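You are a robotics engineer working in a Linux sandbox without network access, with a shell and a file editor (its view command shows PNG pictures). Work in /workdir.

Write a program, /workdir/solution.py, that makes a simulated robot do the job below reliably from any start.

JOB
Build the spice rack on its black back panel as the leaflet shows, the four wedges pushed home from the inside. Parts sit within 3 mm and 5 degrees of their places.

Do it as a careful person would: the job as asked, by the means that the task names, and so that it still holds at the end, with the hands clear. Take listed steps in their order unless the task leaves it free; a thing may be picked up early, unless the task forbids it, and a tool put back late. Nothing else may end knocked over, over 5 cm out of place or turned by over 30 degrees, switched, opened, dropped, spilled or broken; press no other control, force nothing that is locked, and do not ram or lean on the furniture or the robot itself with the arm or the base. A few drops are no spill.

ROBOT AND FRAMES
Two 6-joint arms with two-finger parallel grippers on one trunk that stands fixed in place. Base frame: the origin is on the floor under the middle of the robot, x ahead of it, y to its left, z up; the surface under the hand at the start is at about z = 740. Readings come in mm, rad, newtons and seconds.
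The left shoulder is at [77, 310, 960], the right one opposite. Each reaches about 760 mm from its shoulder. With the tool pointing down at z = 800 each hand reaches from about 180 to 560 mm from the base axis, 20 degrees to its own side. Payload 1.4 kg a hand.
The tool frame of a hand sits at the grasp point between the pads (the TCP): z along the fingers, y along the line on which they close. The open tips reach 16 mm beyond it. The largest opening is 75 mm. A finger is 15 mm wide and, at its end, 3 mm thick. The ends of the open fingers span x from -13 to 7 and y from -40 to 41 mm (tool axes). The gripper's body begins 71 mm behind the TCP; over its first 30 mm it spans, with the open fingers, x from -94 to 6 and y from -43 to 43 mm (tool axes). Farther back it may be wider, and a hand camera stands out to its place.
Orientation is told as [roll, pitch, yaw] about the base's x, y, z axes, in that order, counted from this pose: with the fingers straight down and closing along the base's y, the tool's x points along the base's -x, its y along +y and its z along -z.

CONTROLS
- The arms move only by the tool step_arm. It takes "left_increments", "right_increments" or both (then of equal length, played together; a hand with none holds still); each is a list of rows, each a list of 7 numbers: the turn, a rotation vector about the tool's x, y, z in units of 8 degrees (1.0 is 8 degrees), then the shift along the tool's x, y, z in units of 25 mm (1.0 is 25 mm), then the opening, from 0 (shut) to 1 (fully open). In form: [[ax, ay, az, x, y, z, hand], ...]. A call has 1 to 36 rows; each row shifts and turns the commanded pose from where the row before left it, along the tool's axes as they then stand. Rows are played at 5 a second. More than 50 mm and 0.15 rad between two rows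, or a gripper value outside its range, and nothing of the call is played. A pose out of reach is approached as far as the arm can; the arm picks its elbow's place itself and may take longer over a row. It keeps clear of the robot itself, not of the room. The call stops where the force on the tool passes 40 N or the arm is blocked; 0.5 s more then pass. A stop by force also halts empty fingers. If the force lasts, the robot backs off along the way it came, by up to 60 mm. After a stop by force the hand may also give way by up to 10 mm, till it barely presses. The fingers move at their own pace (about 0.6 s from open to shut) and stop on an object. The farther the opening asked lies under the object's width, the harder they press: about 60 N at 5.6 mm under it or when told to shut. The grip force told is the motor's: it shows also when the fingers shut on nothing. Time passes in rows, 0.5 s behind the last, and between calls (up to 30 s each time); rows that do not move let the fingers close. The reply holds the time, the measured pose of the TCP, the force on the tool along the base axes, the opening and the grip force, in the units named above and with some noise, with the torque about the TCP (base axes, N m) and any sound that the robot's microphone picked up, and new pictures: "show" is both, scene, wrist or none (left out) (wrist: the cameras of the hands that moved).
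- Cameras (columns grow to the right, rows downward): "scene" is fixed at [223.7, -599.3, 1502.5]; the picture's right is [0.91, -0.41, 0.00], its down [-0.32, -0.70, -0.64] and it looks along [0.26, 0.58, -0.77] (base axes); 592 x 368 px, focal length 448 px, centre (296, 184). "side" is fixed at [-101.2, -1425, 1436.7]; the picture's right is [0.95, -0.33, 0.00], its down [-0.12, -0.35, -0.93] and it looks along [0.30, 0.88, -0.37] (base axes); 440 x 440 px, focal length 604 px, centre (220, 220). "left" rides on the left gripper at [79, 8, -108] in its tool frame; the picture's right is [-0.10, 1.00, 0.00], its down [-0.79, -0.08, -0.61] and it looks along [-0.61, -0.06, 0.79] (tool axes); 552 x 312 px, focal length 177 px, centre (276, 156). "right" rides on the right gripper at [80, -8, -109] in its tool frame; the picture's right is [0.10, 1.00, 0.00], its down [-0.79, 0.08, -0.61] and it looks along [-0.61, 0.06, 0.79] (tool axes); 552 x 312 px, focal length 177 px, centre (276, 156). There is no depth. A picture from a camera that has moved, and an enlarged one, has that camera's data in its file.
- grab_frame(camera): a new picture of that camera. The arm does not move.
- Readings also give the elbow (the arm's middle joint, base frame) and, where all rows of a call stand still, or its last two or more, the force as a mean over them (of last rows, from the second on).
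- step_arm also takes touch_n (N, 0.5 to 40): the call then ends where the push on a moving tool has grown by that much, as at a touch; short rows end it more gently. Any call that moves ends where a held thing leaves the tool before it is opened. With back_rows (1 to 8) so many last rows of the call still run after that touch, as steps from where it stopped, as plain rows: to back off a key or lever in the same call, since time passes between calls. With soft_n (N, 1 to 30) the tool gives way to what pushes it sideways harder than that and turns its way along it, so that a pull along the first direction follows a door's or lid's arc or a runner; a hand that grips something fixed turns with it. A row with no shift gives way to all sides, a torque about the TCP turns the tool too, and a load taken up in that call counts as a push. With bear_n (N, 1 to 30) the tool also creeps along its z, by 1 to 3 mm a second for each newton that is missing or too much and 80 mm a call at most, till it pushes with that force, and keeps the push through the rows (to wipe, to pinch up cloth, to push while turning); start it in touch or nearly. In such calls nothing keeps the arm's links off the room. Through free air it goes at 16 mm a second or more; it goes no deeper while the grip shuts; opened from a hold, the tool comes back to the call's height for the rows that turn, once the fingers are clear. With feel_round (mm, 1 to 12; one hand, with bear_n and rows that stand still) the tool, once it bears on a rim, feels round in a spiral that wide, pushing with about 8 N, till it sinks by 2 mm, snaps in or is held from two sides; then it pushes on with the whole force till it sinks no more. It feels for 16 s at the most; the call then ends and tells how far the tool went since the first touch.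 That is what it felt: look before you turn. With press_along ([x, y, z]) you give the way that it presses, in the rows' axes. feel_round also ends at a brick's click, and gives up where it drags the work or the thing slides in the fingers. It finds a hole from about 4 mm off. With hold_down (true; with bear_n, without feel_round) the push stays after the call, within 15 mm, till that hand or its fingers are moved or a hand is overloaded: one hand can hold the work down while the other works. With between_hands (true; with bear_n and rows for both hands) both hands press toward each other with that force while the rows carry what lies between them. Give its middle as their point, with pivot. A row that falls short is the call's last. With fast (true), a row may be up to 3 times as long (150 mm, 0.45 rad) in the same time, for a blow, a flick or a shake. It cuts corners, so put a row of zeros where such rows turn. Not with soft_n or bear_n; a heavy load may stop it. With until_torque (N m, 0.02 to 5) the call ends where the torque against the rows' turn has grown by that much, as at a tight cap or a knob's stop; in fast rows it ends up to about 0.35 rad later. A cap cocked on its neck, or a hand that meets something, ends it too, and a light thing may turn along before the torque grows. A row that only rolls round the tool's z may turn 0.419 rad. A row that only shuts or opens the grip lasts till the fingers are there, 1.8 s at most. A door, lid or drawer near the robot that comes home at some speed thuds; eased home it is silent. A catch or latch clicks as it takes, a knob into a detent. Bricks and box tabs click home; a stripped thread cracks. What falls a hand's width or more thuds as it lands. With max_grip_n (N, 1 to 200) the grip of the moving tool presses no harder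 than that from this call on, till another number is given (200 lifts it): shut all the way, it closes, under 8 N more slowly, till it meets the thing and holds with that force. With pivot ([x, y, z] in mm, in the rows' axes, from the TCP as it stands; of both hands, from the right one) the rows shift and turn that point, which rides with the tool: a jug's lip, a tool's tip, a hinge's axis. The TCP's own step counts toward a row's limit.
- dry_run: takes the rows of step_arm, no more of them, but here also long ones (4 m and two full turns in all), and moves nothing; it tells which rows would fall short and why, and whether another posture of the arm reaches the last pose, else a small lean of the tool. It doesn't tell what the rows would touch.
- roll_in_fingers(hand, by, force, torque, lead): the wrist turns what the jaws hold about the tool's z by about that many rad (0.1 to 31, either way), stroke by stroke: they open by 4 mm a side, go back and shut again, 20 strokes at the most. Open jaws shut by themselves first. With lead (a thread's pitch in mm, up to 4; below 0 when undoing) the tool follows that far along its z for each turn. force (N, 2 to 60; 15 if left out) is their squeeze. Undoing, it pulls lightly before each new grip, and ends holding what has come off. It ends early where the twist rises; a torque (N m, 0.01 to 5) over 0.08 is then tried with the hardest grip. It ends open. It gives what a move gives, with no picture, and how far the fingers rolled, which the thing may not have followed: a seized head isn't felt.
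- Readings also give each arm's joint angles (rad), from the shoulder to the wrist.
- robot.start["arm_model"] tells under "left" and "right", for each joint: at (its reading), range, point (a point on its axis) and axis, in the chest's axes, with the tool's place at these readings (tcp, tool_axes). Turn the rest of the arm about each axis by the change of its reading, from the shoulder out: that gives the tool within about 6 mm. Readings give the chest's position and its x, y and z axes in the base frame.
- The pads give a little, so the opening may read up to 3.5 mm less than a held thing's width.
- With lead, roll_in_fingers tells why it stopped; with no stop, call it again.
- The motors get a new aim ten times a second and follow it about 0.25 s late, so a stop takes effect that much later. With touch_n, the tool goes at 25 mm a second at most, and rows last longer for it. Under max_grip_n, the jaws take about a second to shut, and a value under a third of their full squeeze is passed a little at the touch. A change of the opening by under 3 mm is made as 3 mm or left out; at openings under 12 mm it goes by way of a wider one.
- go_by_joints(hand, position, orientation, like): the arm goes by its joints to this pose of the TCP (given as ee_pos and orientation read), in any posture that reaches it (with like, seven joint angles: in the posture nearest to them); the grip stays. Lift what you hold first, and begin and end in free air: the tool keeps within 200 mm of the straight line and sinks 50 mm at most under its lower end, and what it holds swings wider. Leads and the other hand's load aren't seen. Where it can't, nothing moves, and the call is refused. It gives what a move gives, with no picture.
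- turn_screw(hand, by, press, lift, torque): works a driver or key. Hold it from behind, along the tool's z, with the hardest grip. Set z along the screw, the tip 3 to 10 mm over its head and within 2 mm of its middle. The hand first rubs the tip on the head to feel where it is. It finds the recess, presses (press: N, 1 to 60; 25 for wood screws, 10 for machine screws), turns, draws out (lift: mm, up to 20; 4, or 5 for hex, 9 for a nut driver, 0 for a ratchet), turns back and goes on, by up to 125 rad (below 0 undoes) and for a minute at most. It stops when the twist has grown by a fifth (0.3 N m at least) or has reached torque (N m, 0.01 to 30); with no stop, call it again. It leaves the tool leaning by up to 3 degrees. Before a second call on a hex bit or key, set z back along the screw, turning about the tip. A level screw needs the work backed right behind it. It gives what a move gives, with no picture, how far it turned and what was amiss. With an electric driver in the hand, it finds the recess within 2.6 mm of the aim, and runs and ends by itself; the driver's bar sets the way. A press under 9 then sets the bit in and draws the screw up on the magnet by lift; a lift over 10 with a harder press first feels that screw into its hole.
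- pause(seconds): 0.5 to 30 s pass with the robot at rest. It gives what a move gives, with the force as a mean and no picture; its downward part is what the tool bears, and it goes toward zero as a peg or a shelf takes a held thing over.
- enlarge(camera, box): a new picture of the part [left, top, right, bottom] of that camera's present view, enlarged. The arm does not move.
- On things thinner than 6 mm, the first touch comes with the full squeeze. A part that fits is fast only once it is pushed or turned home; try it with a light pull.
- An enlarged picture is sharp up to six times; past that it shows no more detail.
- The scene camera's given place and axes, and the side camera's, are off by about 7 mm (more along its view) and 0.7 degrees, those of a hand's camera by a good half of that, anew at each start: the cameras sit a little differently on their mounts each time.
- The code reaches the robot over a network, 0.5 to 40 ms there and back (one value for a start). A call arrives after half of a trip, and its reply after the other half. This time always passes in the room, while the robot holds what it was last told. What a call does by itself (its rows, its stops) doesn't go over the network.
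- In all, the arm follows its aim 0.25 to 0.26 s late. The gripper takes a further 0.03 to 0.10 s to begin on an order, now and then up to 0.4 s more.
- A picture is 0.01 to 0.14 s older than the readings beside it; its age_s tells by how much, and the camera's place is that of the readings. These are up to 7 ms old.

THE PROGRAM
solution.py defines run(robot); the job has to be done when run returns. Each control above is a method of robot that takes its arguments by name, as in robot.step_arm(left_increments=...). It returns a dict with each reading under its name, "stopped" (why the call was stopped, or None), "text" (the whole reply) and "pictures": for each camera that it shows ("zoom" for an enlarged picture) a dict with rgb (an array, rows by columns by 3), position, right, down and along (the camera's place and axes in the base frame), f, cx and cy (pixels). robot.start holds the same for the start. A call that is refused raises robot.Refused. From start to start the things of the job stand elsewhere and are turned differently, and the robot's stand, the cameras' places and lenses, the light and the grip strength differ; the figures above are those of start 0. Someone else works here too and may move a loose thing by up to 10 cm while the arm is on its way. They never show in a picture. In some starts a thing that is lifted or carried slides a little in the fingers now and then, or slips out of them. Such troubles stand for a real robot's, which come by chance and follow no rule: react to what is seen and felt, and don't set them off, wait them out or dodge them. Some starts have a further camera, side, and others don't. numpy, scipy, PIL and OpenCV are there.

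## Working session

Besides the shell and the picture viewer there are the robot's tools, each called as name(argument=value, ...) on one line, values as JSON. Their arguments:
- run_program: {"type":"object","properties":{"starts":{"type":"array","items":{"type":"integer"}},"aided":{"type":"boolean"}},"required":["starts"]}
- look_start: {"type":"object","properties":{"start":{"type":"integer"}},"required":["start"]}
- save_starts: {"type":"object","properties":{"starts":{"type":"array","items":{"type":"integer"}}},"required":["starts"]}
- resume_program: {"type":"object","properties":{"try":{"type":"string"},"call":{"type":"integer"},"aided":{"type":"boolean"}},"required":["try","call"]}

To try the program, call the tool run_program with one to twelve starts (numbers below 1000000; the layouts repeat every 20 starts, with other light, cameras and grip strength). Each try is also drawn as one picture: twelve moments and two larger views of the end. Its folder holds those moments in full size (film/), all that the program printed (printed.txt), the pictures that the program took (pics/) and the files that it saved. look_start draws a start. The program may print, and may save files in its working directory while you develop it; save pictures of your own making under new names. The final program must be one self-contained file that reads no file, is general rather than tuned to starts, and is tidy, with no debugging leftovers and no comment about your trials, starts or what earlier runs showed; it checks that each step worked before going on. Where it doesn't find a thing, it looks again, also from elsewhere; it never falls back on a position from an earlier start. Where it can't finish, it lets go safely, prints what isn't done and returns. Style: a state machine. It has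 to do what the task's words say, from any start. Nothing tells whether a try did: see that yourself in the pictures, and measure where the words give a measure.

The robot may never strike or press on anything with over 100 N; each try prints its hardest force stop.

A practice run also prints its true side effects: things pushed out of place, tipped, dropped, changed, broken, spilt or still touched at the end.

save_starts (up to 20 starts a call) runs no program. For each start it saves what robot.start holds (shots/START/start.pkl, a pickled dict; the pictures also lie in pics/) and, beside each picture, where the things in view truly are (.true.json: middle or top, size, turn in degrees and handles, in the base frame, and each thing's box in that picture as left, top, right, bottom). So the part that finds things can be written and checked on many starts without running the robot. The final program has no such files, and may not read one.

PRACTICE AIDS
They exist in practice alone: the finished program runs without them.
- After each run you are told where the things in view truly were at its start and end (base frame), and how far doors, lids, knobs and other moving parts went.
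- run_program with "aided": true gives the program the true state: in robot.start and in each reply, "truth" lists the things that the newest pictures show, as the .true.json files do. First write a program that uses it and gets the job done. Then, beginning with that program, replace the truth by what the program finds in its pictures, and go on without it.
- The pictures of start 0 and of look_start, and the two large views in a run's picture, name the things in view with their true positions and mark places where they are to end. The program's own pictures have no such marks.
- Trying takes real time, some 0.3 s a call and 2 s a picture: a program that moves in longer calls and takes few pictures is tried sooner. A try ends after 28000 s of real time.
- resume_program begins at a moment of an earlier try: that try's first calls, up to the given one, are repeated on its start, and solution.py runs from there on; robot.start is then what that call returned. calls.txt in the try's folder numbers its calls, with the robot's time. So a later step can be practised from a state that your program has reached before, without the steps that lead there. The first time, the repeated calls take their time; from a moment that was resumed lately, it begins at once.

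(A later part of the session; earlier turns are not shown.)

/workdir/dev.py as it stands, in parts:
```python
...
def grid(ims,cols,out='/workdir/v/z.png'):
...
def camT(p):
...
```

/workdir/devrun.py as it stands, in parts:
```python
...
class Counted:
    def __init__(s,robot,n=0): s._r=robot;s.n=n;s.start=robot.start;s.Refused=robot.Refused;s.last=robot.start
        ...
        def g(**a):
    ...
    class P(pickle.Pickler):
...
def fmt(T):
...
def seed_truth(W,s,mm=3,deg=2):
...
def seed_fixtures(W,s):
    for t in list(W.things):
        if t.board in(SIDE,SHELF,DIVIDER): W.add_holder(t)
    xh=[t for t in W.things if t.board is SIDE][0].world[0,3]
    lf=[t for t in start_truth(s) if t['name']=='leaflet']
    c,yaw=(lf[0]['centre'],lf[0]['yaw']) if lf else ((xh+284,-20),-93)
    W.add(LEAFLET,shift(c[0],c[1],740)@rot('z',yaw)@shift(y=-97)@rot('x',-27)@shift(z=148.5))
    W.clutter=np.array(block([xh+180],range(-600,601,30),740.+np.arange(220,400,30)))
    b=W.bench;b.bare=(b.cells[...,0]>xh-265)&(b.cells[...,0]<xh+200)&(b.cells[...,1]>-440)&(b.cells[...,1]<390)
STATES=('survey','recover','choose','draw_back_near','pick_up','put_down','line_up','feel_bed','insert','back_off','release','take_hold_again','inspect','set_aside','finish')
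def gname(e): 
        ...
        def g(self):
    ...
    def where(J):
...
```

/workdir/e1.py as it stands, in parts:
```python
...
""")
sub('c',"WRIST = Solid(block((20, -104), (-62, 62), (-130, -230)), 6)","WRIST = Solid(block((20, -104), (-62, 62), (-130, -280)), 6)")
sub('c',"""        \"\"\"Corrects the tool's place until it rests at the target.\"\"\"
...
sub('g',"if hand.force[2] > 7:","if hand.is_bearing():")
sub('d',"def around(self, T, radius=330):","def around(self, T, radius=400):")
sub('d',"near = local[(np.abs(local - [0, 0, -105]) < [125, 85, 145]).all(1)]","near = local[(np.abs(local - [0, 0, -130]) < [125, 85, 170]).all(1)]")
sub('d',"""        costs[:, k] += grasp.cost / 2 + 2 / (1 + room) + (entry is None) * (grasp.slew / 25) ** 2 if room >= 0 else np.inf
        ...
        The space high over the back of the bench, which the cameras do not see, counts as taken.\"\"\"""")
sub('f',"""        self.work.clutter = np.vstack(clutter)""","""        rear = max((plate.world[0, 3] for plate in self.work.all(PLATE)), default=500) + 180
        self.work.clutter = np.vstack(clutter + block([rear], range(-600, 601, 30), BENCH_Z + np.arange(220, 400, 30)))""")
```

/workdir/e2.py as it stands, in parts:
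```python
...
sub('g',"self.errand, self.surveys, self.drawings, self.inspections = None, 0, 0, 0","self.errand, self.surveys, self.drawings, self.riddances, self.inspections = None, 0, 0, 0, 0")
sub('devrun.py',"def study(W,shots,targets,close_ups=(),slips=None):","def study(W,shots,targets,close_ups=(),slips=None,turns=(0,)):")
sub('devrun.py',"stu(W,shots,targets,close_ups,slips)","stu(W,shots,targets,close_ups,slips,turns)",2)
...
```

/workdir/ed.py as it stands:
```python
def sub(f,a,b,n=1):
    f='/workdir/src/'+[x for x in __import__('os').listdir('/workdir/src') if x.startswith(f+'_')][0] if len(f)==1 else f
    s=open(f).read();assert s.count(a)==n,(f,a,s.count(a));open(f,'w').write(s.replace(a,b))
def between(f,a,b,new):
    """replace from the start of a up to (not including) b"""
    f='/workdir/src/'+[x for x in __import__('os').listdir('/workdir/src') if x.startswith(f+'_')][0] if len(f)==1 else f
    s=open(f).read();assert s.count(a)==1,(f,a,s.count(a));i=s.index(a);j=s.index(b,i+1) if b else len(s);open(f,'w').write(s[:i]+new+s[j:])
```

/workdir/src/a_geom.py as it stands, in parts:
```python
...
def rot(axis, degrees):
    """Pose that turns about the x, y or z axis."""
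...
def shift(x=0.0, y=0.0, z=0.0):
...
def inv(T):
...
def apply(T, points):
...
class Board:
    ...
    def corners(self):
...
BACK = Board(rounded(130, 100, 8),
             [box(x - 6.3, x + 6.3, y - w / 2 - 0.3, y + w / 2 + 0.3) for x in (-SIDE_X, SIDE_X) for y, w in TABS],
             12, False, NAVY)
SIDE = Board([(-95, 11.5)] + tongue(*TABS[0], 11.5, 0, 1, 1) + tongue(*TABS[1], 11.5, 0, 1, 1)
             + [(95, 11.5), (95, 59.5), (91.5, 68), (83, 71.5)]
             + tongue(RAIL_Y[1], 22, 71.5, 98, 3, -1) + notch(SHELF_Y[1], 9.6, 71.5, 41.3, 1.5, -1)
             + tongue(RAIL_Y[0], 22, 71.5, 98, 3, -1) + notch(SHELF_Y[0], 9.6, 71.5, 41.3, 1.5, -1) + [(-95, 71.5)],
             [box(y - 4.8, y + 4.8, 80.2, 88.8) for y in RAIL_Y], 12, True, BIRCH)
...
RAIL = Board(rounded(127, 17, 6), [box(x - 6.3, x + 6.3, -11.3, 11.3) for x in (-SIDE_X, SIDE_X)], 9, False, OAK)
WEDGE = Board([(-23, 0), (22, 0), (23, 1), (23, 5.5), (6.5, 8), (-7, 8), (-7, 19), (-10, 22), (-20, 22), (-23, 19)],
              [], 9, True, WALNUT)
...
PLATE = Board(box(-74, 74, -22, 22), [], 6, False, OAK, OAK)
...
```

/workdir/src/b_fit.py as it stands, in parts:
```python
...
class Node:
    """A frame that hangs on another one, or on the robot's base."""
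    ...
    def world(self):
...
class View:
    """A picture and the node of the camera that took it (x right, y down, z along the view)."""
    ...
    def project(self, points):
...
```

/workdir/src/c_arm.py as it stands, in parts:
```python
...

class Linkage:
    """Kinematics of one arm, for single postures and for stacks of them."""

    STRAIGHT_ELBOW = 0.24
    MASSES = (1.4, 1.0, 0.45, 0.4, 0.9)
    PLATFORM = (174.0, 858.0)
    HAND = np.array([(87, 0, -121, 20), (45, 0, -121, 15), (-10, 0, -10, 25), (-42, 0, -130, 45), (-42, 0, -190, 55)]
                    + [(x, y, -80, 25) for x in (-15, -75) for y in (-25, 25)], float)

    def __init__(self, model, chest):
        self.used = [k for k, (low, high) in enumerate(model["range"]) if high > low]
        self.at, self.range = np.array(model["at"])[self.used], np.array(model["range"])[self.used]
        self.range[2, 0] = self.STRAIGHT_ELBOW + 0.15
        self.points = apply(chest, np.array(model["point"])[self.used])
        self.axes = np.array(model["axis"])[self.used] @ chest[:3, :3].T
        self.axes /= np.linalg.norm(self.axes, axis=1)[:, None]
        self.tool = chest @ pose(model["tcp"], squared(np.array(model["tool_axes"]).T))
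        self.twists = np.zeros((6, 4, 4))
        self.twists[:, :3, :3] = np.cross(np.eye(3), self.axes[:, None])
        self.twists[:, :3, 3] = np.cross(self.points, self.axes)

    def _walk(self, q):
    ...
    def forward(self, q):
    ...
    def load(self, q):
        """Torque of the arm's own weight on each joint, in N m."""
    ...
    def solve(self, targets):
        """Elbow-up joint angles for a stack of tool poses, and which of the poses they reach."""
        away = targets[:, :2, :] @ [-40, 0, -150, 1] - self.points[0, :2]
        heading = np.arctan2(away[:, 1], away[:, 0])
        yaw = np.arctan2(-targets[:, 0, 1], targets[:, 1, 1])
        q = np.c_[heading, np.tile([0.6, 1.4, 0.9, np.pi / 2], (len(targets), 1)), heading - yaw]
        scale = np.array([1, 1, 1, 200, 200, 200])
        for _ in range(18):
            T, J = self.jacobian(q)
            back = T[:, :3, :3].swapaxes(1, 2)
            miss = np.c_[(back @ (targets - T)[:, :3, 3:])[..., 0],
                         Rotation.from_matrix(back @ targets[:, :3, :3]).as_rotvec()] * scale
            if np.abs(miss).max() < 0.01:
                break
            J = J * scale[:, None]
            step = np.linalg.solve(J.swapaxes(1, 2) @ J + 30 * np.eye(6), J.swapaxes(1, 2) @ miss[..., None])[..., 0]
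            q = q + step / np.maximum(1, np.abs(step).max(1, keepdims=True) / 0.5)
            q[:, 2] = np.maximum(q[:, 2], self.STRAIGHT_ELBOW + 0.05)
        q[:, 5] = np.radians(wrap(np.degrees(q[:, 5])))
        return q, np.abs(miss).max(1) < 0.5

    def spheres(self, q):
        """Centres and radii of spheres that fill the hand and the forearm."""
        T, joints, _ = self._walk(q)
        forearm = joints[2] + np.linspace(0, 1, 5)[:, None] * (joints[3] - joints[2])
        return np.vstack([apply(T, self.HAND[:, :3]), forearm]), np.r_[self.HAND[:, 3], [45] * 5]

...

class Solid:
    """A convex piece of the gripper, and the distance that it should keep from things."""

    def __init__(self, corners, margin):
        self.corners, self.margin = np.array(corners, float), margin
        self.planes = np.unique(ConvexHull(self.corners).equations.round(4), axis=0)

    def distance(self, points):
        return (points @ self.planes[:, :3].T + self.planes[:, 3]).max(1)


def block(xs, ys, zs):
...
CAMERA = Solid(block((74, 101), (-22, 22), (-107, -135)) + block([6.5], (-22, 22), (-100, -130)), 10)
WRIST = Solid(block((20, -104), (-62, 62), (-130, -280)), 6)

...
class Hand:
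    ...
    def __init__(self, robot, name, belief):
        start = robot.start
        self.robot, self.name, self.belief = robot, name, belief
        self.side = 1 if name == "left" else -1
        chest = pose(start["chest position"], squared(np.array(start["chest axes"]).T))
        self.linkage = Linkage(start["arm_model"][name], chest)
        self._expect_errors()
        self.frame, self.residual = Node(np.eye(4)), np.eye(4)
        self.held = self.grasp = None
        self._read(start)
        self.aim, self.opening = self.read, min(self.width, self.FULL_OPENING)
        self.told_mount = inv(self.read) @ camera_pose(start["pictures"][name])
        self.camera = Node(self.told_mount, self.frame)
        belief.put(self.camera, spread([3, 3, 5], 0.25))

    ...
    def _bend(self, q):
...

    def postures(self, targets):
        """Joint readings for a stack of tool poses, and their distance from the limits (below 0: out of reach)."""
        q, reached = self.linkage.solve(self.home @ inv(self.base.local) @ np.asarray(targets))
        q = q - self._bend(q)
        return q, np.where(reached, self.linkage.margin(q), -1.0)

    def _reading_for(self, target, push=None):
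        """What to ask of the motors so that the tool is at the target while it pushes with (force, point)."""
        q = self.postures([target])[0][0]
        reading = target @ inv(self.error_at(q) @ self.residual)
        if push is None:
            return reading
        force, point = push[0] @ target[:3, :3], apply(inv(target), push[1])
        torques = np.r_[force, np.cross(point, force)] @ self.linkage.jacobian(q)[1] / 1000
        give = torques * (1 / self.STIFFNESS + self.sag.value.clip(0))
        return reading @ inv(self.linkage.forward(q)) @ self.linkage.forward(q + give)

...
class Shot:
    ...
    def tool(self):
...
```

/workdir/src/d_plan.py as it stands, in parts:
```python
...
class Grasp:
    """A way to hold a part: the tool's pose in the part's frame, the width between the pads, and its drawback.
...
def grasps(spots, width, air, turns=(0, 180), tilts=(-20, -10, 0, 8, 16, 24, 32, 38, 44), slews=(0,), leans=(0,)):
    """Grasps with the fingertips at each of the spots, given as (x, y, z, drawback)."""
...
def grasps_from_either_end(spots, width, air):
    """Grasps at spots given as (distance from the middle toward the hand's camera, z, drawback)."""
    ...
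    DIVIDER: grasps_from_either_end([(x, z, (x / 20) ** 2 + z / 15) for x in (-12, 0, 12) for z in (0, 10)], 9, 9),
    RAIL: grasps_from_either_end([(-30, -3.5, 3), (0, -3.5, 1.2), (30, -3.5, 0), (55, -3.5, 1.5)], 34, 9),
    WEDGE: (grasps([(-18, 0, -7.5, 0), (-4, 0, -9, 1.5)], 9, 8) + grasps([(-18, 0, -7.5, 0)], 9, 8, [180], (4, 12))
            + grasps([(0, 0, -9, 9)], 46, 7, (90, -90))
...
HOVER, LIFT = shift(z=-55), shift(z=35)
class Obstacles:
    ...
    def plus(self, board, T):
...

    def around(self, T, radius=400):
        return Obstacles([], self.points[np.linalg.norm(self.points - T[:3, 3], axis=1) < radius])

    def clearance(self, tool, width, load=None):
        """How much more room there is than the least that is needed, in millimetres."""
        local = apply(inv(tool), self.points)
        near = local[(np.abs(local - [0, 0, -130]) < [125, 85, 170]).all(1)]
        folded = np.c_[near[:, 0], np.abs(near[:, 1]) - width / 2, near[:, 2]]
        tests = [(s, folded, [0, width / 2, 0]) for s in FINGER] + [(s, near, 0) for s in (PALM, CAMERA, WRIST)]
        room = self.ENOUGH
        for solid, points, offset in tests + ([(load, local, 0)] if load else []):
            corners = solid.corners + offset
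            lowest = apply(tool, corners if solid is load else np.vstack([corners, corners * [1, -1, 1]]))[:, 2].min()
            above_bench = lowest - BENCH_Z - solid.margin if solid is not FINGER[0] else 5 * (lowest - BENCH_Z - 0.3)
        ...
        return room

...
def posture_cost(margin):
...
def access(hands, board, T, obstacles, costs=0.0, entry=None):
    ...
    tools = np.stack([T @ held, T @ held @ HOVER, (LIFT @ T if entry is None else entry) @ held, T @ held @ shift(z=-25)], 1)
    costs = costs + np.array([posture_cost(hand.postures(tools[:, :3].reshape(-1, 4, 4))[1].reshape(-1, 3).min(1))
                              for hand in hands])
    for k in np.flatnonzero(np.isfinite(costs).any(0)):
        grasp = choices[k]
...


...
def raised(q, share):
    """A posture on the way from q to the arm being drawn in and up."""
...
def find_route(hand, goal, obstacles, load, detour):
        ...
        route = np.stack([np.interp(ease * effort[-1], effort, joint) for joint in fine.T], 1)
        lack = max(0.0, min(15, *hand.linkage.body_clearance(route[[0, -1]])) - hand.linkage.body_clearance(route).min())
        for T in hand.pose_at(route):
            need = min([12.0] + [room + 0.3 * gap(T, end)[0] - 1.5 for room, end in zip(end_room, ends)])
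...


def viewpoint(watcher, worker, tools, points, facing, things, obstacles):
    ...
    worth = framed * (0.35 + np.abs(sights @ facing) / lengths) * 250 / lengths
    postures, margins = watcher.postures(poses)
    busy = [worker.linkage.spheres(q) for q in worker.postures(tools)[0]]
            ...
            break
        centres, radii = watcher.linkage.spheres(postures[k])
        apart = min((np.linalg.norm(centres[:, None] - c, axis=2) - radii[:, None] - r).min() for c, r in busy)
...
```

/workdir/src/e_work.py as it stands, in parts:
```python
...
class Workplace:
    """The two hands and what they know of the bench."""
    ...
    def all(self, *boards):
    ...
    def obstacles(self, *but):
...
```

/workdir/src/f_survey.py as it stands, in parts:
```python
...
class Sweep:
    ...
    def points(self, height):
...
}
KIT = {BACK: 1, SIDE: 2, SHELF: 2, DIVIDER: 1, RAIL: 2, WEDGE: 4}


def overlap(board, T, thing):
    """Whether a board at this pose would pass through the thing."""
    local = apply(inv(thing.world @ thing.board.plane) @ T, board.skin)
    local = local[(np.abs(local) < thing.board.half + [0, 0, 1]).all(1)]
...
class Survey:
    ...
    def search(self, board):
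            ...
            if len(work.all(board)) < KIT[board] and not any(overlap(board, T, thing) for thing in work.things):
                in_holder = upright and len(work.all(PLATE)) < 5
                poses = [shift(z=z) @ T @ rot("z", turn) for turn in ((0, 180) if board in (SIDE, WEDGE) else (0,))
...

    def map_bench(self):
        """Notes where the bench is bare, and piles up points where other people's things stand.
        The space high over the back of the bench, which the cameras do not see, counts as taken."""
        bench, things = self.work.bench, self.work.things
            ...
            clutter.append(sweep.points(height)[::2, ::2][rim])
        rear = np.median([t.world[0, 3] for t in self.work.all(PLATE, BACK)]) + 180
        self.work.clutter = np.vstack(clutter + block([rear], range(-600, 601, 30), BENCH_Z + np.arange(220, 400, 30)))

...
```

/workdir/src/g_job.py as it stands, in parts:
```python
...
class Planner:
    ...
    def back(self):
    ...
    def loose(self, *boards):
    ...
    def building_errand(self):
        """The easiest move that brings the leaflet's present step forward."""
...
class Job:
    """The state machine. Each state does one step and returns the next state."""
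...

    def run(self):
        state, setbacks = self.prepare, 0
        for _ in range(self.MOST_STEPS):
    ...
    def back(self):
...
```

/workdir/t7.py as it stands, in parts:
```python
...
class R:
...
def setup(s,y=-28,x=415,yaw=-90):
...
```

```bash
cd /workdir; export OMP_NUM_THREADS=1 OPENBLAS_NUM_THREADS=1; cat > e3.py <<'E'
from ed import *
between('c',"    PLATFORM = (174.0","\n    def __init__(self, model, chest)",'''    PLATFORM = np.array([[(-200, -470, 794), (157, 470, 857)]])
    # Spheres round the hand: x, y, z, radius, and the way that they go as the fingers open.
    HAND = np.array([(87, 0, -121, 16, 0), (45, 0, -121, 12, 0), (-15, 0, -5, 22, 0), (-42, 0, -130, 45, 0), (-42, 0, -190, 50, 0)]
                    + [sphere for x in (6.5, -44, -94) for way in (-1, 1)
                       for sphere in ((x, 24 * way, -60, 18, way), (x, 43 * way, -95, 11, 0))])
''')
between('c',"    def spheres(self, q):","class Solid:",'''    def spheres(self, q, opening=0.0):
        """Centres and radii of spheres round the hand, and then round the wrist and the forearm."""
        T, joints, _ = self._walk(q)
        hand = self.HAND[:, :3] + np.multiply.outer(np.divide(opening, 2), self.HAND[:, 4:] * [0, 1, 0])
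        forearm = joints[..., 2:3, :] + np.linspace(0, 1, 6)[:, None] * (joints[..., 3:4, :] - joints[..., 2:3, :])
        hand = hand @ T[..., :3, :3].swapaxes(-1, -2) + T[..., None, :3, 3]
        return np.concatenate([hand, joints[..., 4:5, :], forearm], -2), np.r_[self.HAND[:, 3], [42] * 7]

    def body_clearance(self, q, opening):
        """Distance of the hand from the robot's platform, from the arms' feet on it and from its own upper arm."""
        p, joints = self.spheres(q, opening)[0][..., :len(self.HAND), :], self._walk(q)[1]
        foot = np.array([[self.points[1] - [0, 0, 100], self.points[1] + [0, 0, 30]]])
        shoulder, upper_arm = joints[..., 1:2, :], joints[..., 2:3, :] - joints[..., 1:2, :]
        along = (((p - shoulder) * upper_arm).sum(-1) / (upper_arm ** 2).sum(-1)).clip(0, 1)
        limbs = np.minimum(box_distance(p, np.vstack([foot, foot * [1, -1, 1]])),
                           np.linalg.norm(p - shoulder - along[..., None] * upper_arm, axis=-1))
        return (np.minimum(box_distance(p, self.PLATFORM), limbs - 50) - self.HAND[:, 3]).min(-1)

    def margin(self, q):
        return np.minimum(q - self.range[:, 0], self.range[:, 1] - q).min(-1)


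''')
sub('c',"class Linkage:",'''def box_distance(points, boxes):
    """Distance of each point from the nearest of some boxes, given by their low and high corners."""
    outside = np.maximum(boxes[:, 0] - points[..., None, :], points[..., None, :] - boxes[:, 1])
    return np.linalg.norm(outside.clip(0), axis=-1).min(-1, initial=np.inf)


class Linkage:''')
sub('c',"(-130, -280)), 6)","(-130, -230)), 6)")
sub('d',"def around(self, T, radius=400):","def around(self, T, radius=330):")
sub('d',"np.abs(local - [0, 0, -130]) < [125, 85, 170]","np.abs(local - [0, 0, -105]) < [125, 85, 145]")
between('c',"    def postures(self, targets):","    def _reading_for",'''    def room_at(self, q, opening):
        """Distance of the arm from the robot's body and from what hangs over the bench."""
        centres, radii = self.linkage.spheres(q + self._bend(q), opening)
        overhead = box_distance(apply(self.base.local @ inv(self.home), centres), self.overhead) - radii
        return np.minimum(self.linkage.body_clearance(q, opening), overhead.min(-1) - 8)

    def postures(self, targets, opening=0.0):
        """Joint readings for a stack of tool poses, and their margin to limits of any kind (below 0: out of reach)."""
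        q, reached = self.linkage.solve(self.home @ inv(self.base.local) @ np.asarray(targets))
        q = q - self._bend(q)
        return q, np.where(reached, np.minimum(self.linkage.margin(q), 0.06 + self.room_at(q, opening) / 100), -1.0)

''')
sub('c',"""        self.held = self.grasp = None
""","""        self.held, self.grasp, self.overhead = None, None, np.zeros((0, 2, 3))
""")
sub('d',"""    costs = costs + np.array([posture_cost(hand.postures(tools[:, :3].reshape(-1, 4, 4))[1].reshape(-1, 3).min(1))
                              for hand in hands])
""","""    openings = np.repeat([g.opening for g in choices], 3)
    costs = costs + np.array([posture_cost(hand.postures(tools[:, :3].reshape(-1, 4, 4), openings)[1].reshape(-1, 3).min(1))
                              for hand in hands])
""")
sub('d',"""        lack = max(0.0, min(15, *hand.linkage.body_clearance(route[[0, -1]])) - hand.linkage.body_clearance(route).min())
""","""        arm_room = hand.room_at(route, width)
        lack = max(0.0, min(15, arm_room[0], arm_room[-1]) - 2 - arm_room.min())
""")
sub('d',"postures, margins = watcher.postures(poses)","postures, margins = watcher.postures(poses, 75)")
sub('d',"centres, radii = watcher.linkage.spheres(postures[k])","centres, radii = watcher.linkage.spheres(postures[k], 75)")
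sub('d',"""    RAIL: grasps_from_either_end([(-30, -3.5, 3), (0, -3.5, 1.2), (30, -3.5, 0), (55, -3.5, 1.5)], 34, 9),
""","""    RAIL: (grasps_from_either_end([(-30, -3.5, 3), (0, -3.5, 1.2), (30, -3.5, 0), (55, -3.5, 1.5)], 34, 9)
           + grasps([(x, 0, -3.5, 6) for x in (-80, 80)], 34, 7, tilts=(0, 16))
           + grasps([(x, 0, -1.2, 10) for x in (-60, 0, 60)], 34, 6, tilts=(0, 16), leans=(-6, 6))),
""")
sub('f',"""where other people's things stand.
        The space high over the back of the bench, which the cameras do not see, counts as taken.\"\"\"""","""where other people's things stand.\"\"\"""")
between('f',"        rear = np.median(","\n    def run(self)","""        self.work.clutter = np.vstack(clutter)
        holders = [plate.world[:3, 3] for plate in self.work.all(PLATE)]
        for hand in self.work.hands if len(holders) == HOLDERS else ():
            hand.overhead = EXTRACTOR + np.mean(holders, axis=0)
""")
sub('f',"len(work.all(PLATE)) < 5","len(work.all(PLATE)) < HOLDERS")
sub('f',"""RAIL: 2, WEDGE: 4}
""","""RAIL: 2, WEDGE: 4}
HOLDERS = 5

# The dust extractor that hangs over the bench, above the cameras' sight: boxes, from the middle of the fixed holders.
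EXTRACTOR = np.array([[(186, 340, 290), (240, 418, 304)], [(230, 296, 282), (385, 461, 312)], [(253, 330, 207), (363, 428, 800)]])
""")
sub('devrun.py',"    W.clutter=np.array(block([xh+180],range(-600,601,30),740.+np.arange(220,400,30)))\n","    for h in W.hands: h.overhead=EXTRACTOR+np.mean([p.world[:3,3] for p in W.all(PLATE)],axis=0)\n")
E
python3 e3.py; cat > t12.py <<'E'
from t7 import *
W=Workplace(R(0));H={h.name:h for h in W.hands};D=pickle.load(open('v/D.pkl','rb'))
hit=np.array([d[3] for d in D]);m=np.array([H[d[0]].linkage.body_clearance(d[2],30) for d in D])
for t in(-10,-5,-2,0,2,5,10,15): print(t,'missed',((m>t)&(hit==1)).sum(),'false',((m<=t)&(hit==0)).sum())
for k in np.flatnonzero((m>7)&(hit==1)): print(D[k][0],fmt(D[k][1]),'short %.0f'%D[k][4],m[k].round())
for s,xy,yaw,u,turn,tilt in((6,(569,323),71,-18,0,8),(6,(569,323),71,-18,0,16),(10,(503,309),-164,-18,180,8),(10,(503,309),-164,-18,180,16),(5,(683,360),63,-15,0,38),(8,(656,348),94,-15,180,16),(0,(621,310),-15,-18,0,16),(4,(659,338),7,-18,0,24)):
    J,W=setup(s);h=W.hands[0];g=Grasp((u,0,-7.5),turn,tilt,0,0,9,8,0);T=shift(*xy,751)@rot('z',yaw)@g.tool
    q,mm=h.postures([T,T@HOVER,LIFT@T]);print(s,tilt,h.room_at(q,25).round(),[h.room_at(raised(q[1],x),25).round() for x in(.1,.2,.4)])
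E
python3 t12.py
```

```text
-10 missed 175 false 5
-5 missed 125 false 12
-2 missed 98 false 20
0 missed 83 false 24
2 missed 73 false 29
5 missed 52 false 49
10 missed 26 false 78
15 missed 13 false 130
right (192.1 167.2 853.8 | 180.0 37.3 -64.7) short 16 11.0
right (178.5 -61.9 865.4 | -180.0 -18.1 131.3) short 24 11.0
left (195.2 159.8 827.5 | -180.0 -5.6 -103.1) short 19 10.0
right (221.4 -337.5 805.0 | -180.0 21.5 -165.7) short 6 10.0
right (184.1 -85.7 837.6 | -180.0 -6.8 144.3) short 11 18.0
left (192.2 271.1 828.2 | 180.0 13.2 72.5) short 28 9.0
right (205.1 -26.6 846.4 | -180.0 19.3 -110.5) short 5 26.0
right (207.8 -335.6 821.6 | 180.0 6.2 63.3) short 22 11.0
left (181.9 337.3 843.6 | 180.0 -18.7 140.7) short 18 15.0
left (205.9 415.8 819.4 | 180.0 26.6 -54.5) short 12 19.0
right (206.6 -250.2 815.6 | 180.0 -16.6 113.5) short 7 8.0
left (210.2 97.1 804.6 | 180.0 39.6 49.7) short 4 16.0
right (174.5 -150.4 827.2 | -180.0 -3.9 171.5) short 4 11.0
right (273.3 -467.7 800.3 | -180.0 31.5 131.0) short 7 10.0
right (222.0 -350.1 797.7 | -180.0 13.9 90.9) short 5 8.0
right (185.0 -128.2 869.9 | -180.0 22.5 -98.2) short 22 15.0
left (224.7 -33.0 786.0 | 180.0 22.4 82.8) short 4 9.0
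right (180.3 -162.5 848.3 | -180.0 33.1 150.0) short 18 10.0
left (194.4 266.6 860.9 | -180.0 13.8 -156.8) short 6 8.0
right (193.9 -435.9 820.6 | -180.0 -12.1 -138.3) short 6 10.0
left (211.6 90.5 820.9 | 180.0 14.7 67.4) short 12 16.0
right (190.2 56.6 842.6 | -180.0 20.7 -98.6) short 22 13.0
right (213.8 -323.0 829.9 | 180.0 5.0 62.8) short 12 18.0
right (186.1 -159.8 828.8 | -180.0 -1.8 -120.3) short 27 13.0
left (200.2 316.2 831.4 | 180.0 -9.6 116.9) short 10 18.0
right (224.1 -320.5 811.1 | 180.0 30.1 93.1) short 4 8.0
left (203.4 438.2 837.2 | 180.0 -11.6 -55.9) short 17 11.0
right (274.5 -353.9 761.5 | 180.0 32.3 132.9) short 7 8.0
right (258.2 -396.7 766.7 | 180.0 25.5 125.6) short 6 9.0
right (183.8 -184.1 856.8 | 180.0 26.9 125.0) short 20 13.0
right (192.1 214.0 861.3 | -180.0 36.9 -116.6) short 12 20.0
left (205.9 166.8 828.1 | 180.0 6.6 -120.6) short 9 13.0
right (186.8 79.1 824.3 | -180.0 -0.9 -104.7) short 31 8.0
right (213.4 186.6 802.8 | 180.0 38.5 -74.3) short 7 10.0
left (230.3 215.8 831.8 | 180.0 31.0 172.2) short 18 12.0
right (201.4 -144.9 838.3 | -180.0 -2.7 -99.5) short 13 23.0
right (204.5 133.9 831.8 | 180.0 14.5 -49.2) short 15 17.0
right (184.3 -401.5 875.1 | 180.0 24.9 97.4) short 20 17.0
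6 8 [38. 24. 32.] [np.float64(19.0), np.float64(26.0), np.float64(52.0)]
6 16 [61. 51. 49.] [np.float64(52.0), np.float64(57.0), np.float64(67.0)]
10 8 [31. 18. 25.] [np.float64(11.0), np.float64(14.0), np.float64(38.0)]
10 16 [61. 36. 36.] [np.float64(35.0), np.float64(39.0), np.float64(58.0)]
5 38 [153. 147.  86.] [np.float64(122.0), np.float64(108.0), np.float64(105.0)]
8 16 [ 6. 37.  1.] [np.float64(73.0), np.float64(90.0), np.float64(-6.0)]
0 16 [66. 39. 41.] [np.float64(43.0), np.float64(56.0), np.float64(82.0)]
4 24 [52. 33. 25.] [np.float64(38.0), np.float64(51.0), np.float64(79.0)]
```

```bash
cd /workdir; ls runs/032_start66 | head; sed -n 728,731p runs/032_start66/calls.txt | cut -c1-400; ls runs/032_start66/pics | tail -3; ls runs/032_start66/film; ls runs/032_start70/pics | wc -l; sed -n 792,797p runs/032_start70/calls.txt | cut -c1-300
```

```text
L
calls.txt
film
film.png
log.txt
pics
printed.txt
solution.py
728 703.8 s step_arm
729 706.6 s step_arm
730 709.6 s step_arm
731 710.4 s step_arm
995_right.png
996_zoom.json
996_zoom.png
00_0s.png
01_37s.png
02_103s.png
03_158s.png
04_195s.png
05_272s.png
06_339s.png
07_470s.png
08_581s.png
09_804s.png
10_954s.png
11_1113s.png
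1120
792 733.4 s enlarge
793 740.5 s step_arm
794 742.8 s step_arm
795 743.8 s step_arm
796 746.3 s step_arm
797 747.1 s step_arm
```

```bash
cd /workdir; export OMP_NUM_THREADS=1 OPENBLAS_NUM_THREADS=1; cat > t15.py <<'E'
from t7 import *
ims=[]
for s,cam in((0,'side'),(6,'side'),(6,'scene'),(10,'side'),(10,'scene'),(14,'scene')):
    J,W=setup(s);P=R(s).start['pictures']
    if cam not in P: continue
    p=P[cam];v=View(p,Node(camT(p)));k=900/p['rgb'].shape[1];im=cv2.resize(p['rgb'],None,fx=k,fy=k,interpolation=cv2.INTER_CUBIC);im=(255*(im/255.)**.7).astype('u1')
    for h in W.hands:
        c,r=h.linkage.spheres(h.q,75);d=apply(inv(v.camera.world),c)[:,2]
        for px,rr in zip((v.project(c)+.5)*k,r*v.f/d*k): cv2.circle(im,tuple(px.astype(int).tolist()),int(rr),(0,255,0),1)
    for b in W.hands[0].overhead:
        c=np.array(block(*b.T));px=((v.project(c)+.5)*k).astype(int).tolist()
        for i in range(8):
            for j in(1,2,4):
                if i&j==0: cv2.line(im,px[i],px[i|j],(255,0,0),1)
    ims.append(im[:600])
grid(ims,2)
E
python3 t15.py
```

```text
(no output)
```

View /workdir/v/z.png

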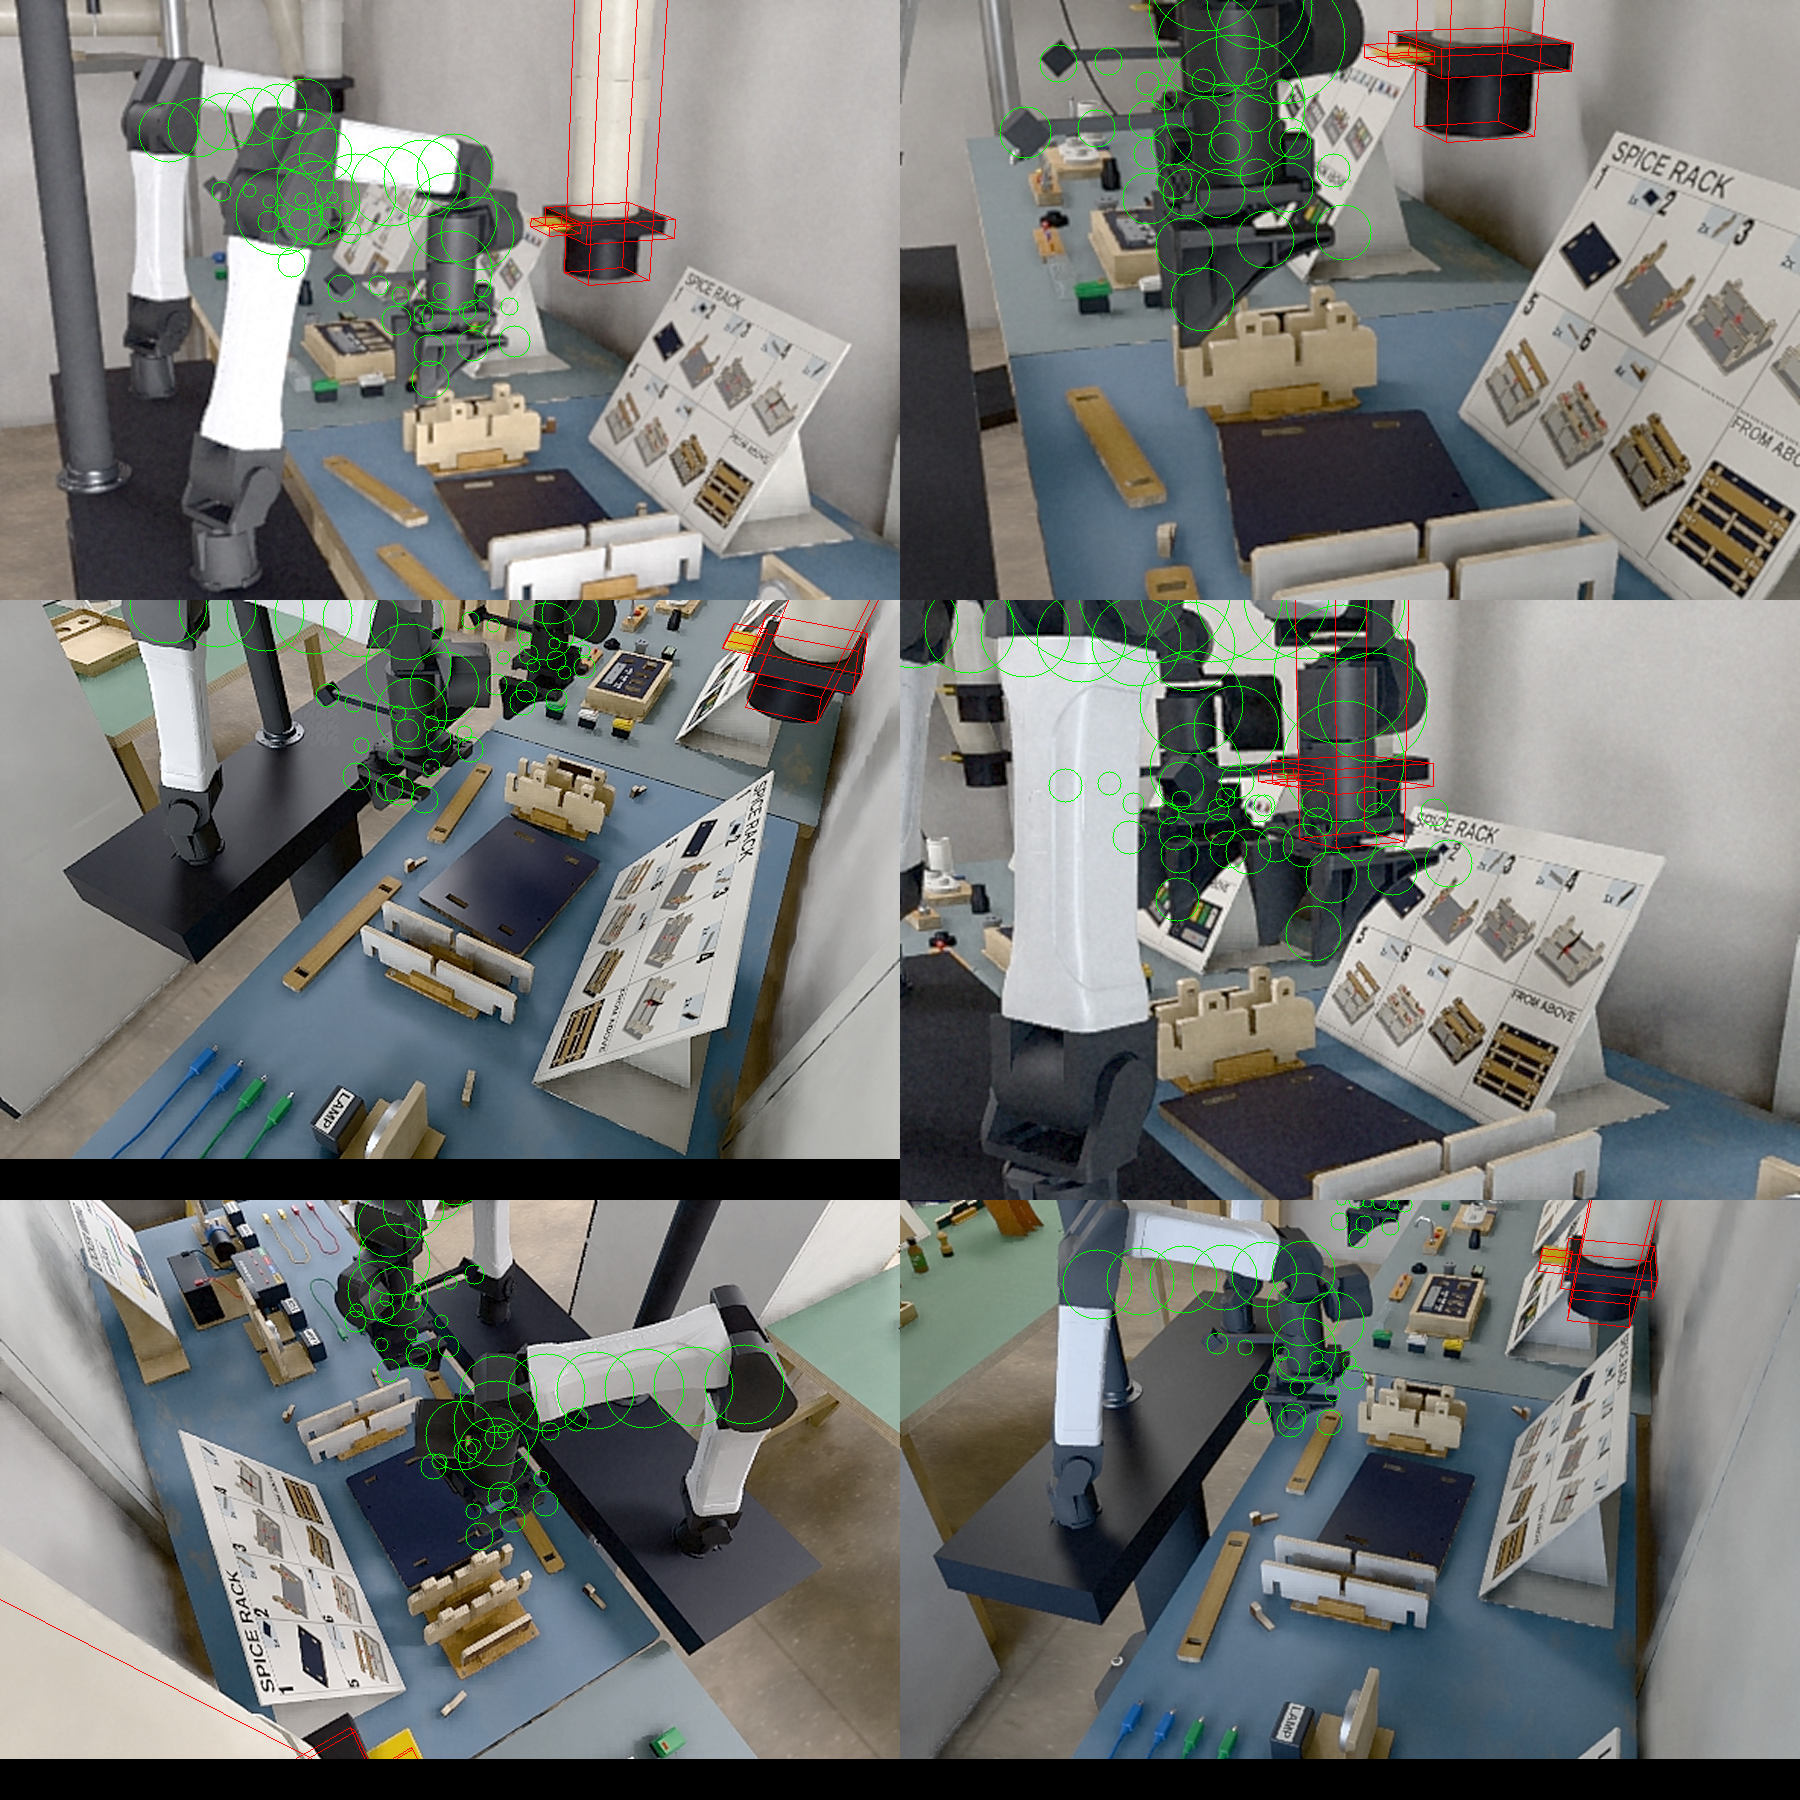

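```bash
cd /workdir; export OMP_NUM_THREADS=1 OPENBLAS_NUM_THREADS=1; cat > e4.py <<'E'
from ed import *
sub('c',"""                       for sphere in ((x, 24 * way, -60, 18, way), (x, 43 * way, -95, 11, 0))])""",
"""                       for sphere in ((x, 24 * way, -60, 18, way), (x, 43 * way, -95, 11, 0), (x / 2, 14 * way, -33, 18, way))])""")
sub('c',"""        T, joints, _ = self._walk(q)
        hand = self.HAND""","""        T, joints, axes = self._walk(q)
        hand = self.HAND""")
sub('c',"return np.concatenate([hand, joints[..., 4:5, :], forearm], -2), np.r_[self.HAND[:, 3], [42] * 7]",
"return np.concatenate([hand, (joints + 22 * axes)[..., 4:5, :], forearm], -2), np.r_[self.HAND[:, 3], 50, [42] * 6]")
E
python3 e4.py; python3 t12.py | grep -v "^left\|^right"; python3 -c "
from t7 import *
h=Workplace(R(0)).hands[0];print(h.linkage.axes, Workplace(R(0)).hands[1].linkage.axes)"
```

```text
-10 missed 145 false 6
-5 missed 95 false 16
-2 missed 66 false 23
0 missed 50 false 29
2 missed 39 false 34
5 missed 22 false 53
10 missed 7 false 84
15 missed 2 false 139
6 8 [23.  5. 16.] [np.float64(-1.0), np.float64(3.0), np.float64(33.0)]
6 16 [43. 25. 24.] [np.float64(28.0), np.float64(38.0), np.float64(60.0)]
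10 8 [ 8. -9.  1.] [np.float64(-8.0), np.float64(-5.0), np.float64(16.0)]
10 16 [34. 15. 13.] [np.float64(13.0), np.float64(17.0), np.float64(35.0)]
5 38 [153. 147.  86.] [np.float64(122.0), np.float64(108.0), np.float64(85.0)]
8 16 [ 6. 37.  1.] [np.float64(73.0), np.float64(90.0), np.float64(-9.0)]
0 16 [45. 14. 19.] [np.float64(17.0), np.float64(29.0), np.float64(68.0)]
4 24 [29.  5.  1.] [np.float64(11.0), np.float64(24.0), np.float64(65.0)]
[[ 0.    0.   -1.  ]
 [-0.51  0.86  0.  ]
 [-0.51  0.86  0.  ]
 [-0.51  0.86  0.  ]
 [ 0.86  0.51  0.  ]
 [ 0.   -0.01  1.  ]] [[ 0.    0.    1.  ]
 [-0.49  0.87  0.  ]
 [-0.49  0.87  0.  ]
 [-0.49  0.87  0.  ]
 [-0.87 -0.49 -0.  ]
 [ 0.    0.01 -1.  ]]
```

```bash
cd /workdir; export OMP_NUM_THREADS=1 OPENBLAS_NUM_THREADS=1; cat > e5.py <<'E'
from ed import *
sub('c',"(joints + 22 * axes)[..., 4:5, :]","(joints - 22 * self.sense * axes)[..., 4:5, :]")
sub('c',"""        self.tool = chest @""","""        self.sense = np.sign(self.axes[0, 2])
        self.tool = chest @""")
sub('c',"q = np.c_[heading, np.tile([0.6, 1.4, 0.9, np.pi / 2], (len(targets), 1)), heading - yaw]",
"q = np.c_[self.sense * heading, np.tile([0.6, 1.4, 0.9, np.pi / 2], (len(targets), 1)), self.sense * (heading - yaw)]")
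sub('c',"overhead.min(-1) - 8)","overhead.min(-1) - 13)")
sub('c',"np.minimum(box_distance(p, self.PLATFORM), limbs - 50)","np.minimum(box_distance(p, self.PLATFORM) - 2, limbs - 52)")
E
cat > t16.py <<'E'
from t7 import *
W=Workplace(R(0));rng=np.random.default_rng(0)
for h in W.hands:
    L=h.linkage;q=rng.uniform([-1.3,0,.45,0,.8,-2],[1.3,1.3,2.6,1.5,2.3,2],(3000,6));T=L.forward(q);k=T[:,2,2]<-.65;q,T=q[k],T[k]
    t=time.time();s,ok=L.solve(T);print(h.name,len(q),ok.mean(),(np.abs(s-q).max(1)<.01).mean(),time.time()-t)
E
python3 t16.py; python3 e5.py; python3 t16.py; (python3 mock.py 0 1 2 3 4 5 6 7 8 9 > v/m0.txt 2>&1 &) ; python3 mock.py 10 14 11 12 13 15 16 17 18 > v/m1.txt 2>&1; cat v/m0.txt v/m1.txt | grep -v built
```

```text
left 1788 0.9977628635346756 0.9977628635346756 0.1707315444946289
right 1829 1.0 1.0 0.07924532890319824
left 1788 1.0 1.0 0.06909322738647461
right 1829 1.0 1.0 0.07988643646240234
0 77s Lra>(396,340,180)4t8 Rra>(440,-396,180)5t8 Rba>(414,-28,-89)2t10 Lsi1t8 Lsi3t24 Rsh1t8 Rsh1t8 Ldi1t8 Rra1t8 NOWATCH Lra2t16 NOWATCH Rwe>(360,-280,89)4t8 Rwe1t4 Lwe>(360,280,-90)6t24 Lwe1t8 Lwe>(288,-200,119)6t32 Rwe2t8 Rwe>(276,200,89)9t44 Lwe2t12
1 49s Lra>(408,308,0)4t8 Lra>(440,360,0)6t16 Rba>(388,-80,-89)2t10 Lsi1t8 Rsi5t32 Rsh1t8 Rsh1t8 Ldi1t8 Lra1t8 NOWATCH Lra2t16 Rwe1t4 Lwe1t8 Rwe1t8 Lwe>(360,200,-90)10t38 Lwe3t12
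2 53s Lra>(544,348,0)5t8 Rra>(544,-368,15)5t8 Rba>(414,-28,89)3t20 Lsi>(272,-40,-90)4t8 Rsi1t8 Lsi>(304,224,75)5t8 Lsi1t8 Rsh1t8 Rsh1t16 Ldi1t16 Rra1t8 NOWATCH Lra1t16 Lwe1t8 Rwe1t4 Rwe2t0 Lwe>(360,200,-90)7t32 Lwe2t8
3 51s Rba>(414,-28,-89)2t10 Lsi1t8 Lsi3t24 Rsh1t8 Rsh1t8 Ldi1t8 Rra1t8 NOWATCH Rra1t8 NOWATCH Lwe2t0 Rwe>(360,-360,-90)4t8 Rwe1t4 Rwe>(520,-368,-90)5t16 Rwe2t8 Lwe>(440,340,180)6t24 Lwe2t12
4 80s Rra>(528,-360,180)4t8 Rra>(276,236,89)7t16 Rwe>(292,-372,119)4t8 Rba>(414,-28,-89)2t10 Lsi1t8 Lsi3t24 Rsh1t8 Rsh1t8 Ldi1t8 Rra1t8 NOWATCH Lra2t16 NOWATCH Rwe1t8 Lwe1t8 Rwe>(440,-360,119)7t32s16 Rwe1t8 Lwe>(276,104,-120)8t32 Lwe2t12
5 102s Lra>(440,340,180)4t8 Rra>(440,-392,180)4t8 Rba>(414,-28,89)2t10 Lsi>(272,-40,-90)4t8 Rsi1t8 Lsi>(320,192,-120)5t8 Lsi1t8 Rsh1t8 Rsh2t16 Ldi1t16 Rra1t8 NOWATCH Lra1t16 NOWATCH Rwe1t8 Lwe>(276,-280,-90)8t38 Rwe1t8 Lwe>(360,200,-90)9t38s-16 Lwe2t4 Rwe>(276,280,89)13t44s-48 Lwe2t8
6 77s Rra>(276,184,-105)5t8 Lwe>(384,340,180)4t8 Rba>(414,-28,-89)2t10 Lsi1t8 Lsi3t24 Rsh1t8 Rsh1t8 Ldi1t8 Rra1t8 NOWATCH Rra1t8 NOWATCH Lwe1t8 Rwe2t12 Lwe3t8 Lwe>(280,-40,-90)5t8 Rwe2t8
10 59s Rra>(360,-408,180)18t0 Lsi1t8 Lsi2t16 Rsh1t8 Rsh1t8 Ldi1t8 Rra1t0 NOWATCH Lra>(256,204,-105)14t0 Rra2t8 NOWATCH Rwe1t8 Rwe1t8 Lwe4t16 Lwe>(360,340,180)10t0 Lwe1t8
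14 54s Rra>(452,-388,0)4t8 Rba>(414,-28,-89)2t10 Lsi1t8 Lsi3t24 Rsh1t8 Rsh1t8 Ldi1t8 Rra1t8 NOWATCH Rra2t8 NOWATCH Lwe1t8 Rwe>(360,-360,-90)4t8 Rwe1t4 Lwe6t16 Lwe>(280,144,-120)12t16 Rwe2t12
11 69s Lra>(440,344,180)5t8 Rra>(272,204,-90)5t16 Rba>(388,-80,-89)2t10 Lsi1t8 Rsi5t32 Rsh1t8 Rsh1t8 Ldi1t16 Lra1t8 NOWATCH Rra1t16 Rwe1t8 Lwe2t4 Lwe>(284,120,-90)4t8 Rwe1t8 Rwe>(360,120,-149)7t24 Lwe3t16
12 60s Lra>(340,240,59)5t8 Rra>(304,-280,105)5t8 Rba>(414,-28,-89)2t10 Lsi1t8 Lsi3t24 Rsh1t8 Rsh1t8 Ldi1t8 Rra1t8 NOWATCH Lra2t16 NOWATCH Lwe1t8 Rwe1t8 Rwe>(360,-280,89)5t8 Rwe2t8 Lwe>(360,280,-90)7t16 Lwe2t12
13 79s Lra>(340,240,59)5t8 Rra>(440,-392,0)5t16 Rwe>(360,-324,150)4t4 Rba>(414,-28,-89)2t10 Lsi1t8 Lsi3t24 Rsh1t8 Rsh1t8 Ldi1t8 Rra1t8 NOWATCH Lra2t16 NOWATCH Rwe1t8 Rwe>(276,140,89)4t8 Lwe1t8 Lwe>(272,-40,-90)5t8 Rwe2t8 Lwe>(280,116,-120)10t32s32 Lwe2t12
15 68s Lra>(460,340,0)5t16 Rba>(414,-28,-89)2t10 Lsi1t8 Lsi3t24 Rsh1t8 Rsh1t8 Ldi1t8 Lra1t8 NOWATCH Rra2t16 NOWATCH Lwe1t8 Rwe3t0 Lwe>(272,-40,-90)5t8 Rwe2t8 Rwe>(284,164,89)5t16 Lwe2t12
16 59s Lra>(496,340,0)4t8 Lra>(276,236,-90)6t16 Rba>(414,-28,-89)2t10 Lsi1t8 Lsi3t24 Rsh1t8 Rsh1t8 Ldi1t8 Lra1t8 NOWATCH Lra2t16 NOWATCH Lwe1t8 Rwe2t0 Rwe3t4 Lwe>(292,160,-120)5t8 Lwe2t12
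17 43s Rba>(414,-28,-89)2t10 Lsi1t8 Lsi3t24 Rsh1t8 Rsh1t8 Ldi1t8 Rra1t8 NOWATCH Lra2t24 Lwe1t8 Rwe1t4 Rwe2t8 Lwe2t12
18 64s Lra>(352,228,59)4t8 Rra>(376,-376,180)6t16 Rba>(388,-80,-89)2t10 Lsi1t8 Rsi5t32 Rsh1t8 Rsh1t8 Ldi1t8 Rra1t8 NOWATCH Lra2t16 NOWATCH Rwe1t8 Lwe2t4 Lwe>(284,124,-90)6t32 Rwe1t8 Rwe>(360,112,-149)13t16 Lwe3t12
```

```bash
cd /workdir; export OMP_NUM_THREADS=1 OPENBLAS_NUM_THREADS=1; python3 -c "
from ed import *
sub('d','apart < 70','apart < 30')"; cat > t17.py <<'E'
from t7 import *
s=11
J=Job(R(s));W=J.work;seed_truth(W,s,0,0);seed_fixtures(W,s);W.back=W.all(BACK)[0];P=J.plan;W.back.local=shift(388,-80,746)@rot('z',-90)
sl=P.slots[0];p=min(P.loose(SIDE),key=lambda t:t.world[1,3]);p.local,p.parent=sl.places[0],W.back;sl.part=p;sl.place=p.local
e=P.building_errand();print(gname(e),e.cost,fmt(e.part.world));h=e.hand;g=e.grasp
for T,O in((e.part.world,W.obstacles(e.part)),(W.back.world@e.target,W.obstacles())):
    tools=[T@g.tool,T@g.tool@HOVER,LIFT@T@g.tool];print(h.postures(tools),[O.clearance(t,12) for t in tools],[O.plus(SIDE,T).clearance(t,g.opening) for t in tools])
E
python3 t17.py; (python3 mock.py 0 3 5 > v/m0.txt 2>&1 &) ; python3 mock.py 10 14 11 17 > v/m1.txt 2>&1; cat v/m0.txt v/m1.txt | grep -v built
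```

```text
left side u-20 turn0 tilt8 4.665266565945167 (500.0 160.0 795.0 | 0.0 0.0 0.0)
(array([[0.31, 0.84, 1.35, 0.82, 1.61, 0.31],
       [0.31, 0.74, 1.3 , 0.97, 1.61, 0.31],
       [0.31, 0.79, 1.29, 0.93, 1.61, 0.31]]), array([0.72, 0.57, 0.61])) [np.float64(11.912817879840873), 15.0, 15.0] [np.float64(4.0), np.float64(7.5), np.float64(6.5)]
(array([[ 1.23, -0.11,  2.34,  5.47,  1.53, -0.58],
       [ 1.22, -0.14,  2.31,  5.49,  1.54, -0.58],
       [ 1.23, -0.12,  2.32,  5.49,  1.53, -0.58]]), array([-1., -1., -1.])) [15.0, 15.0, 15.0] [np.float64(3.9999999999998863), np.float64(7.499999999999943), np.float64(6.499999999999886)]grep: (standard input): binary file matches
```

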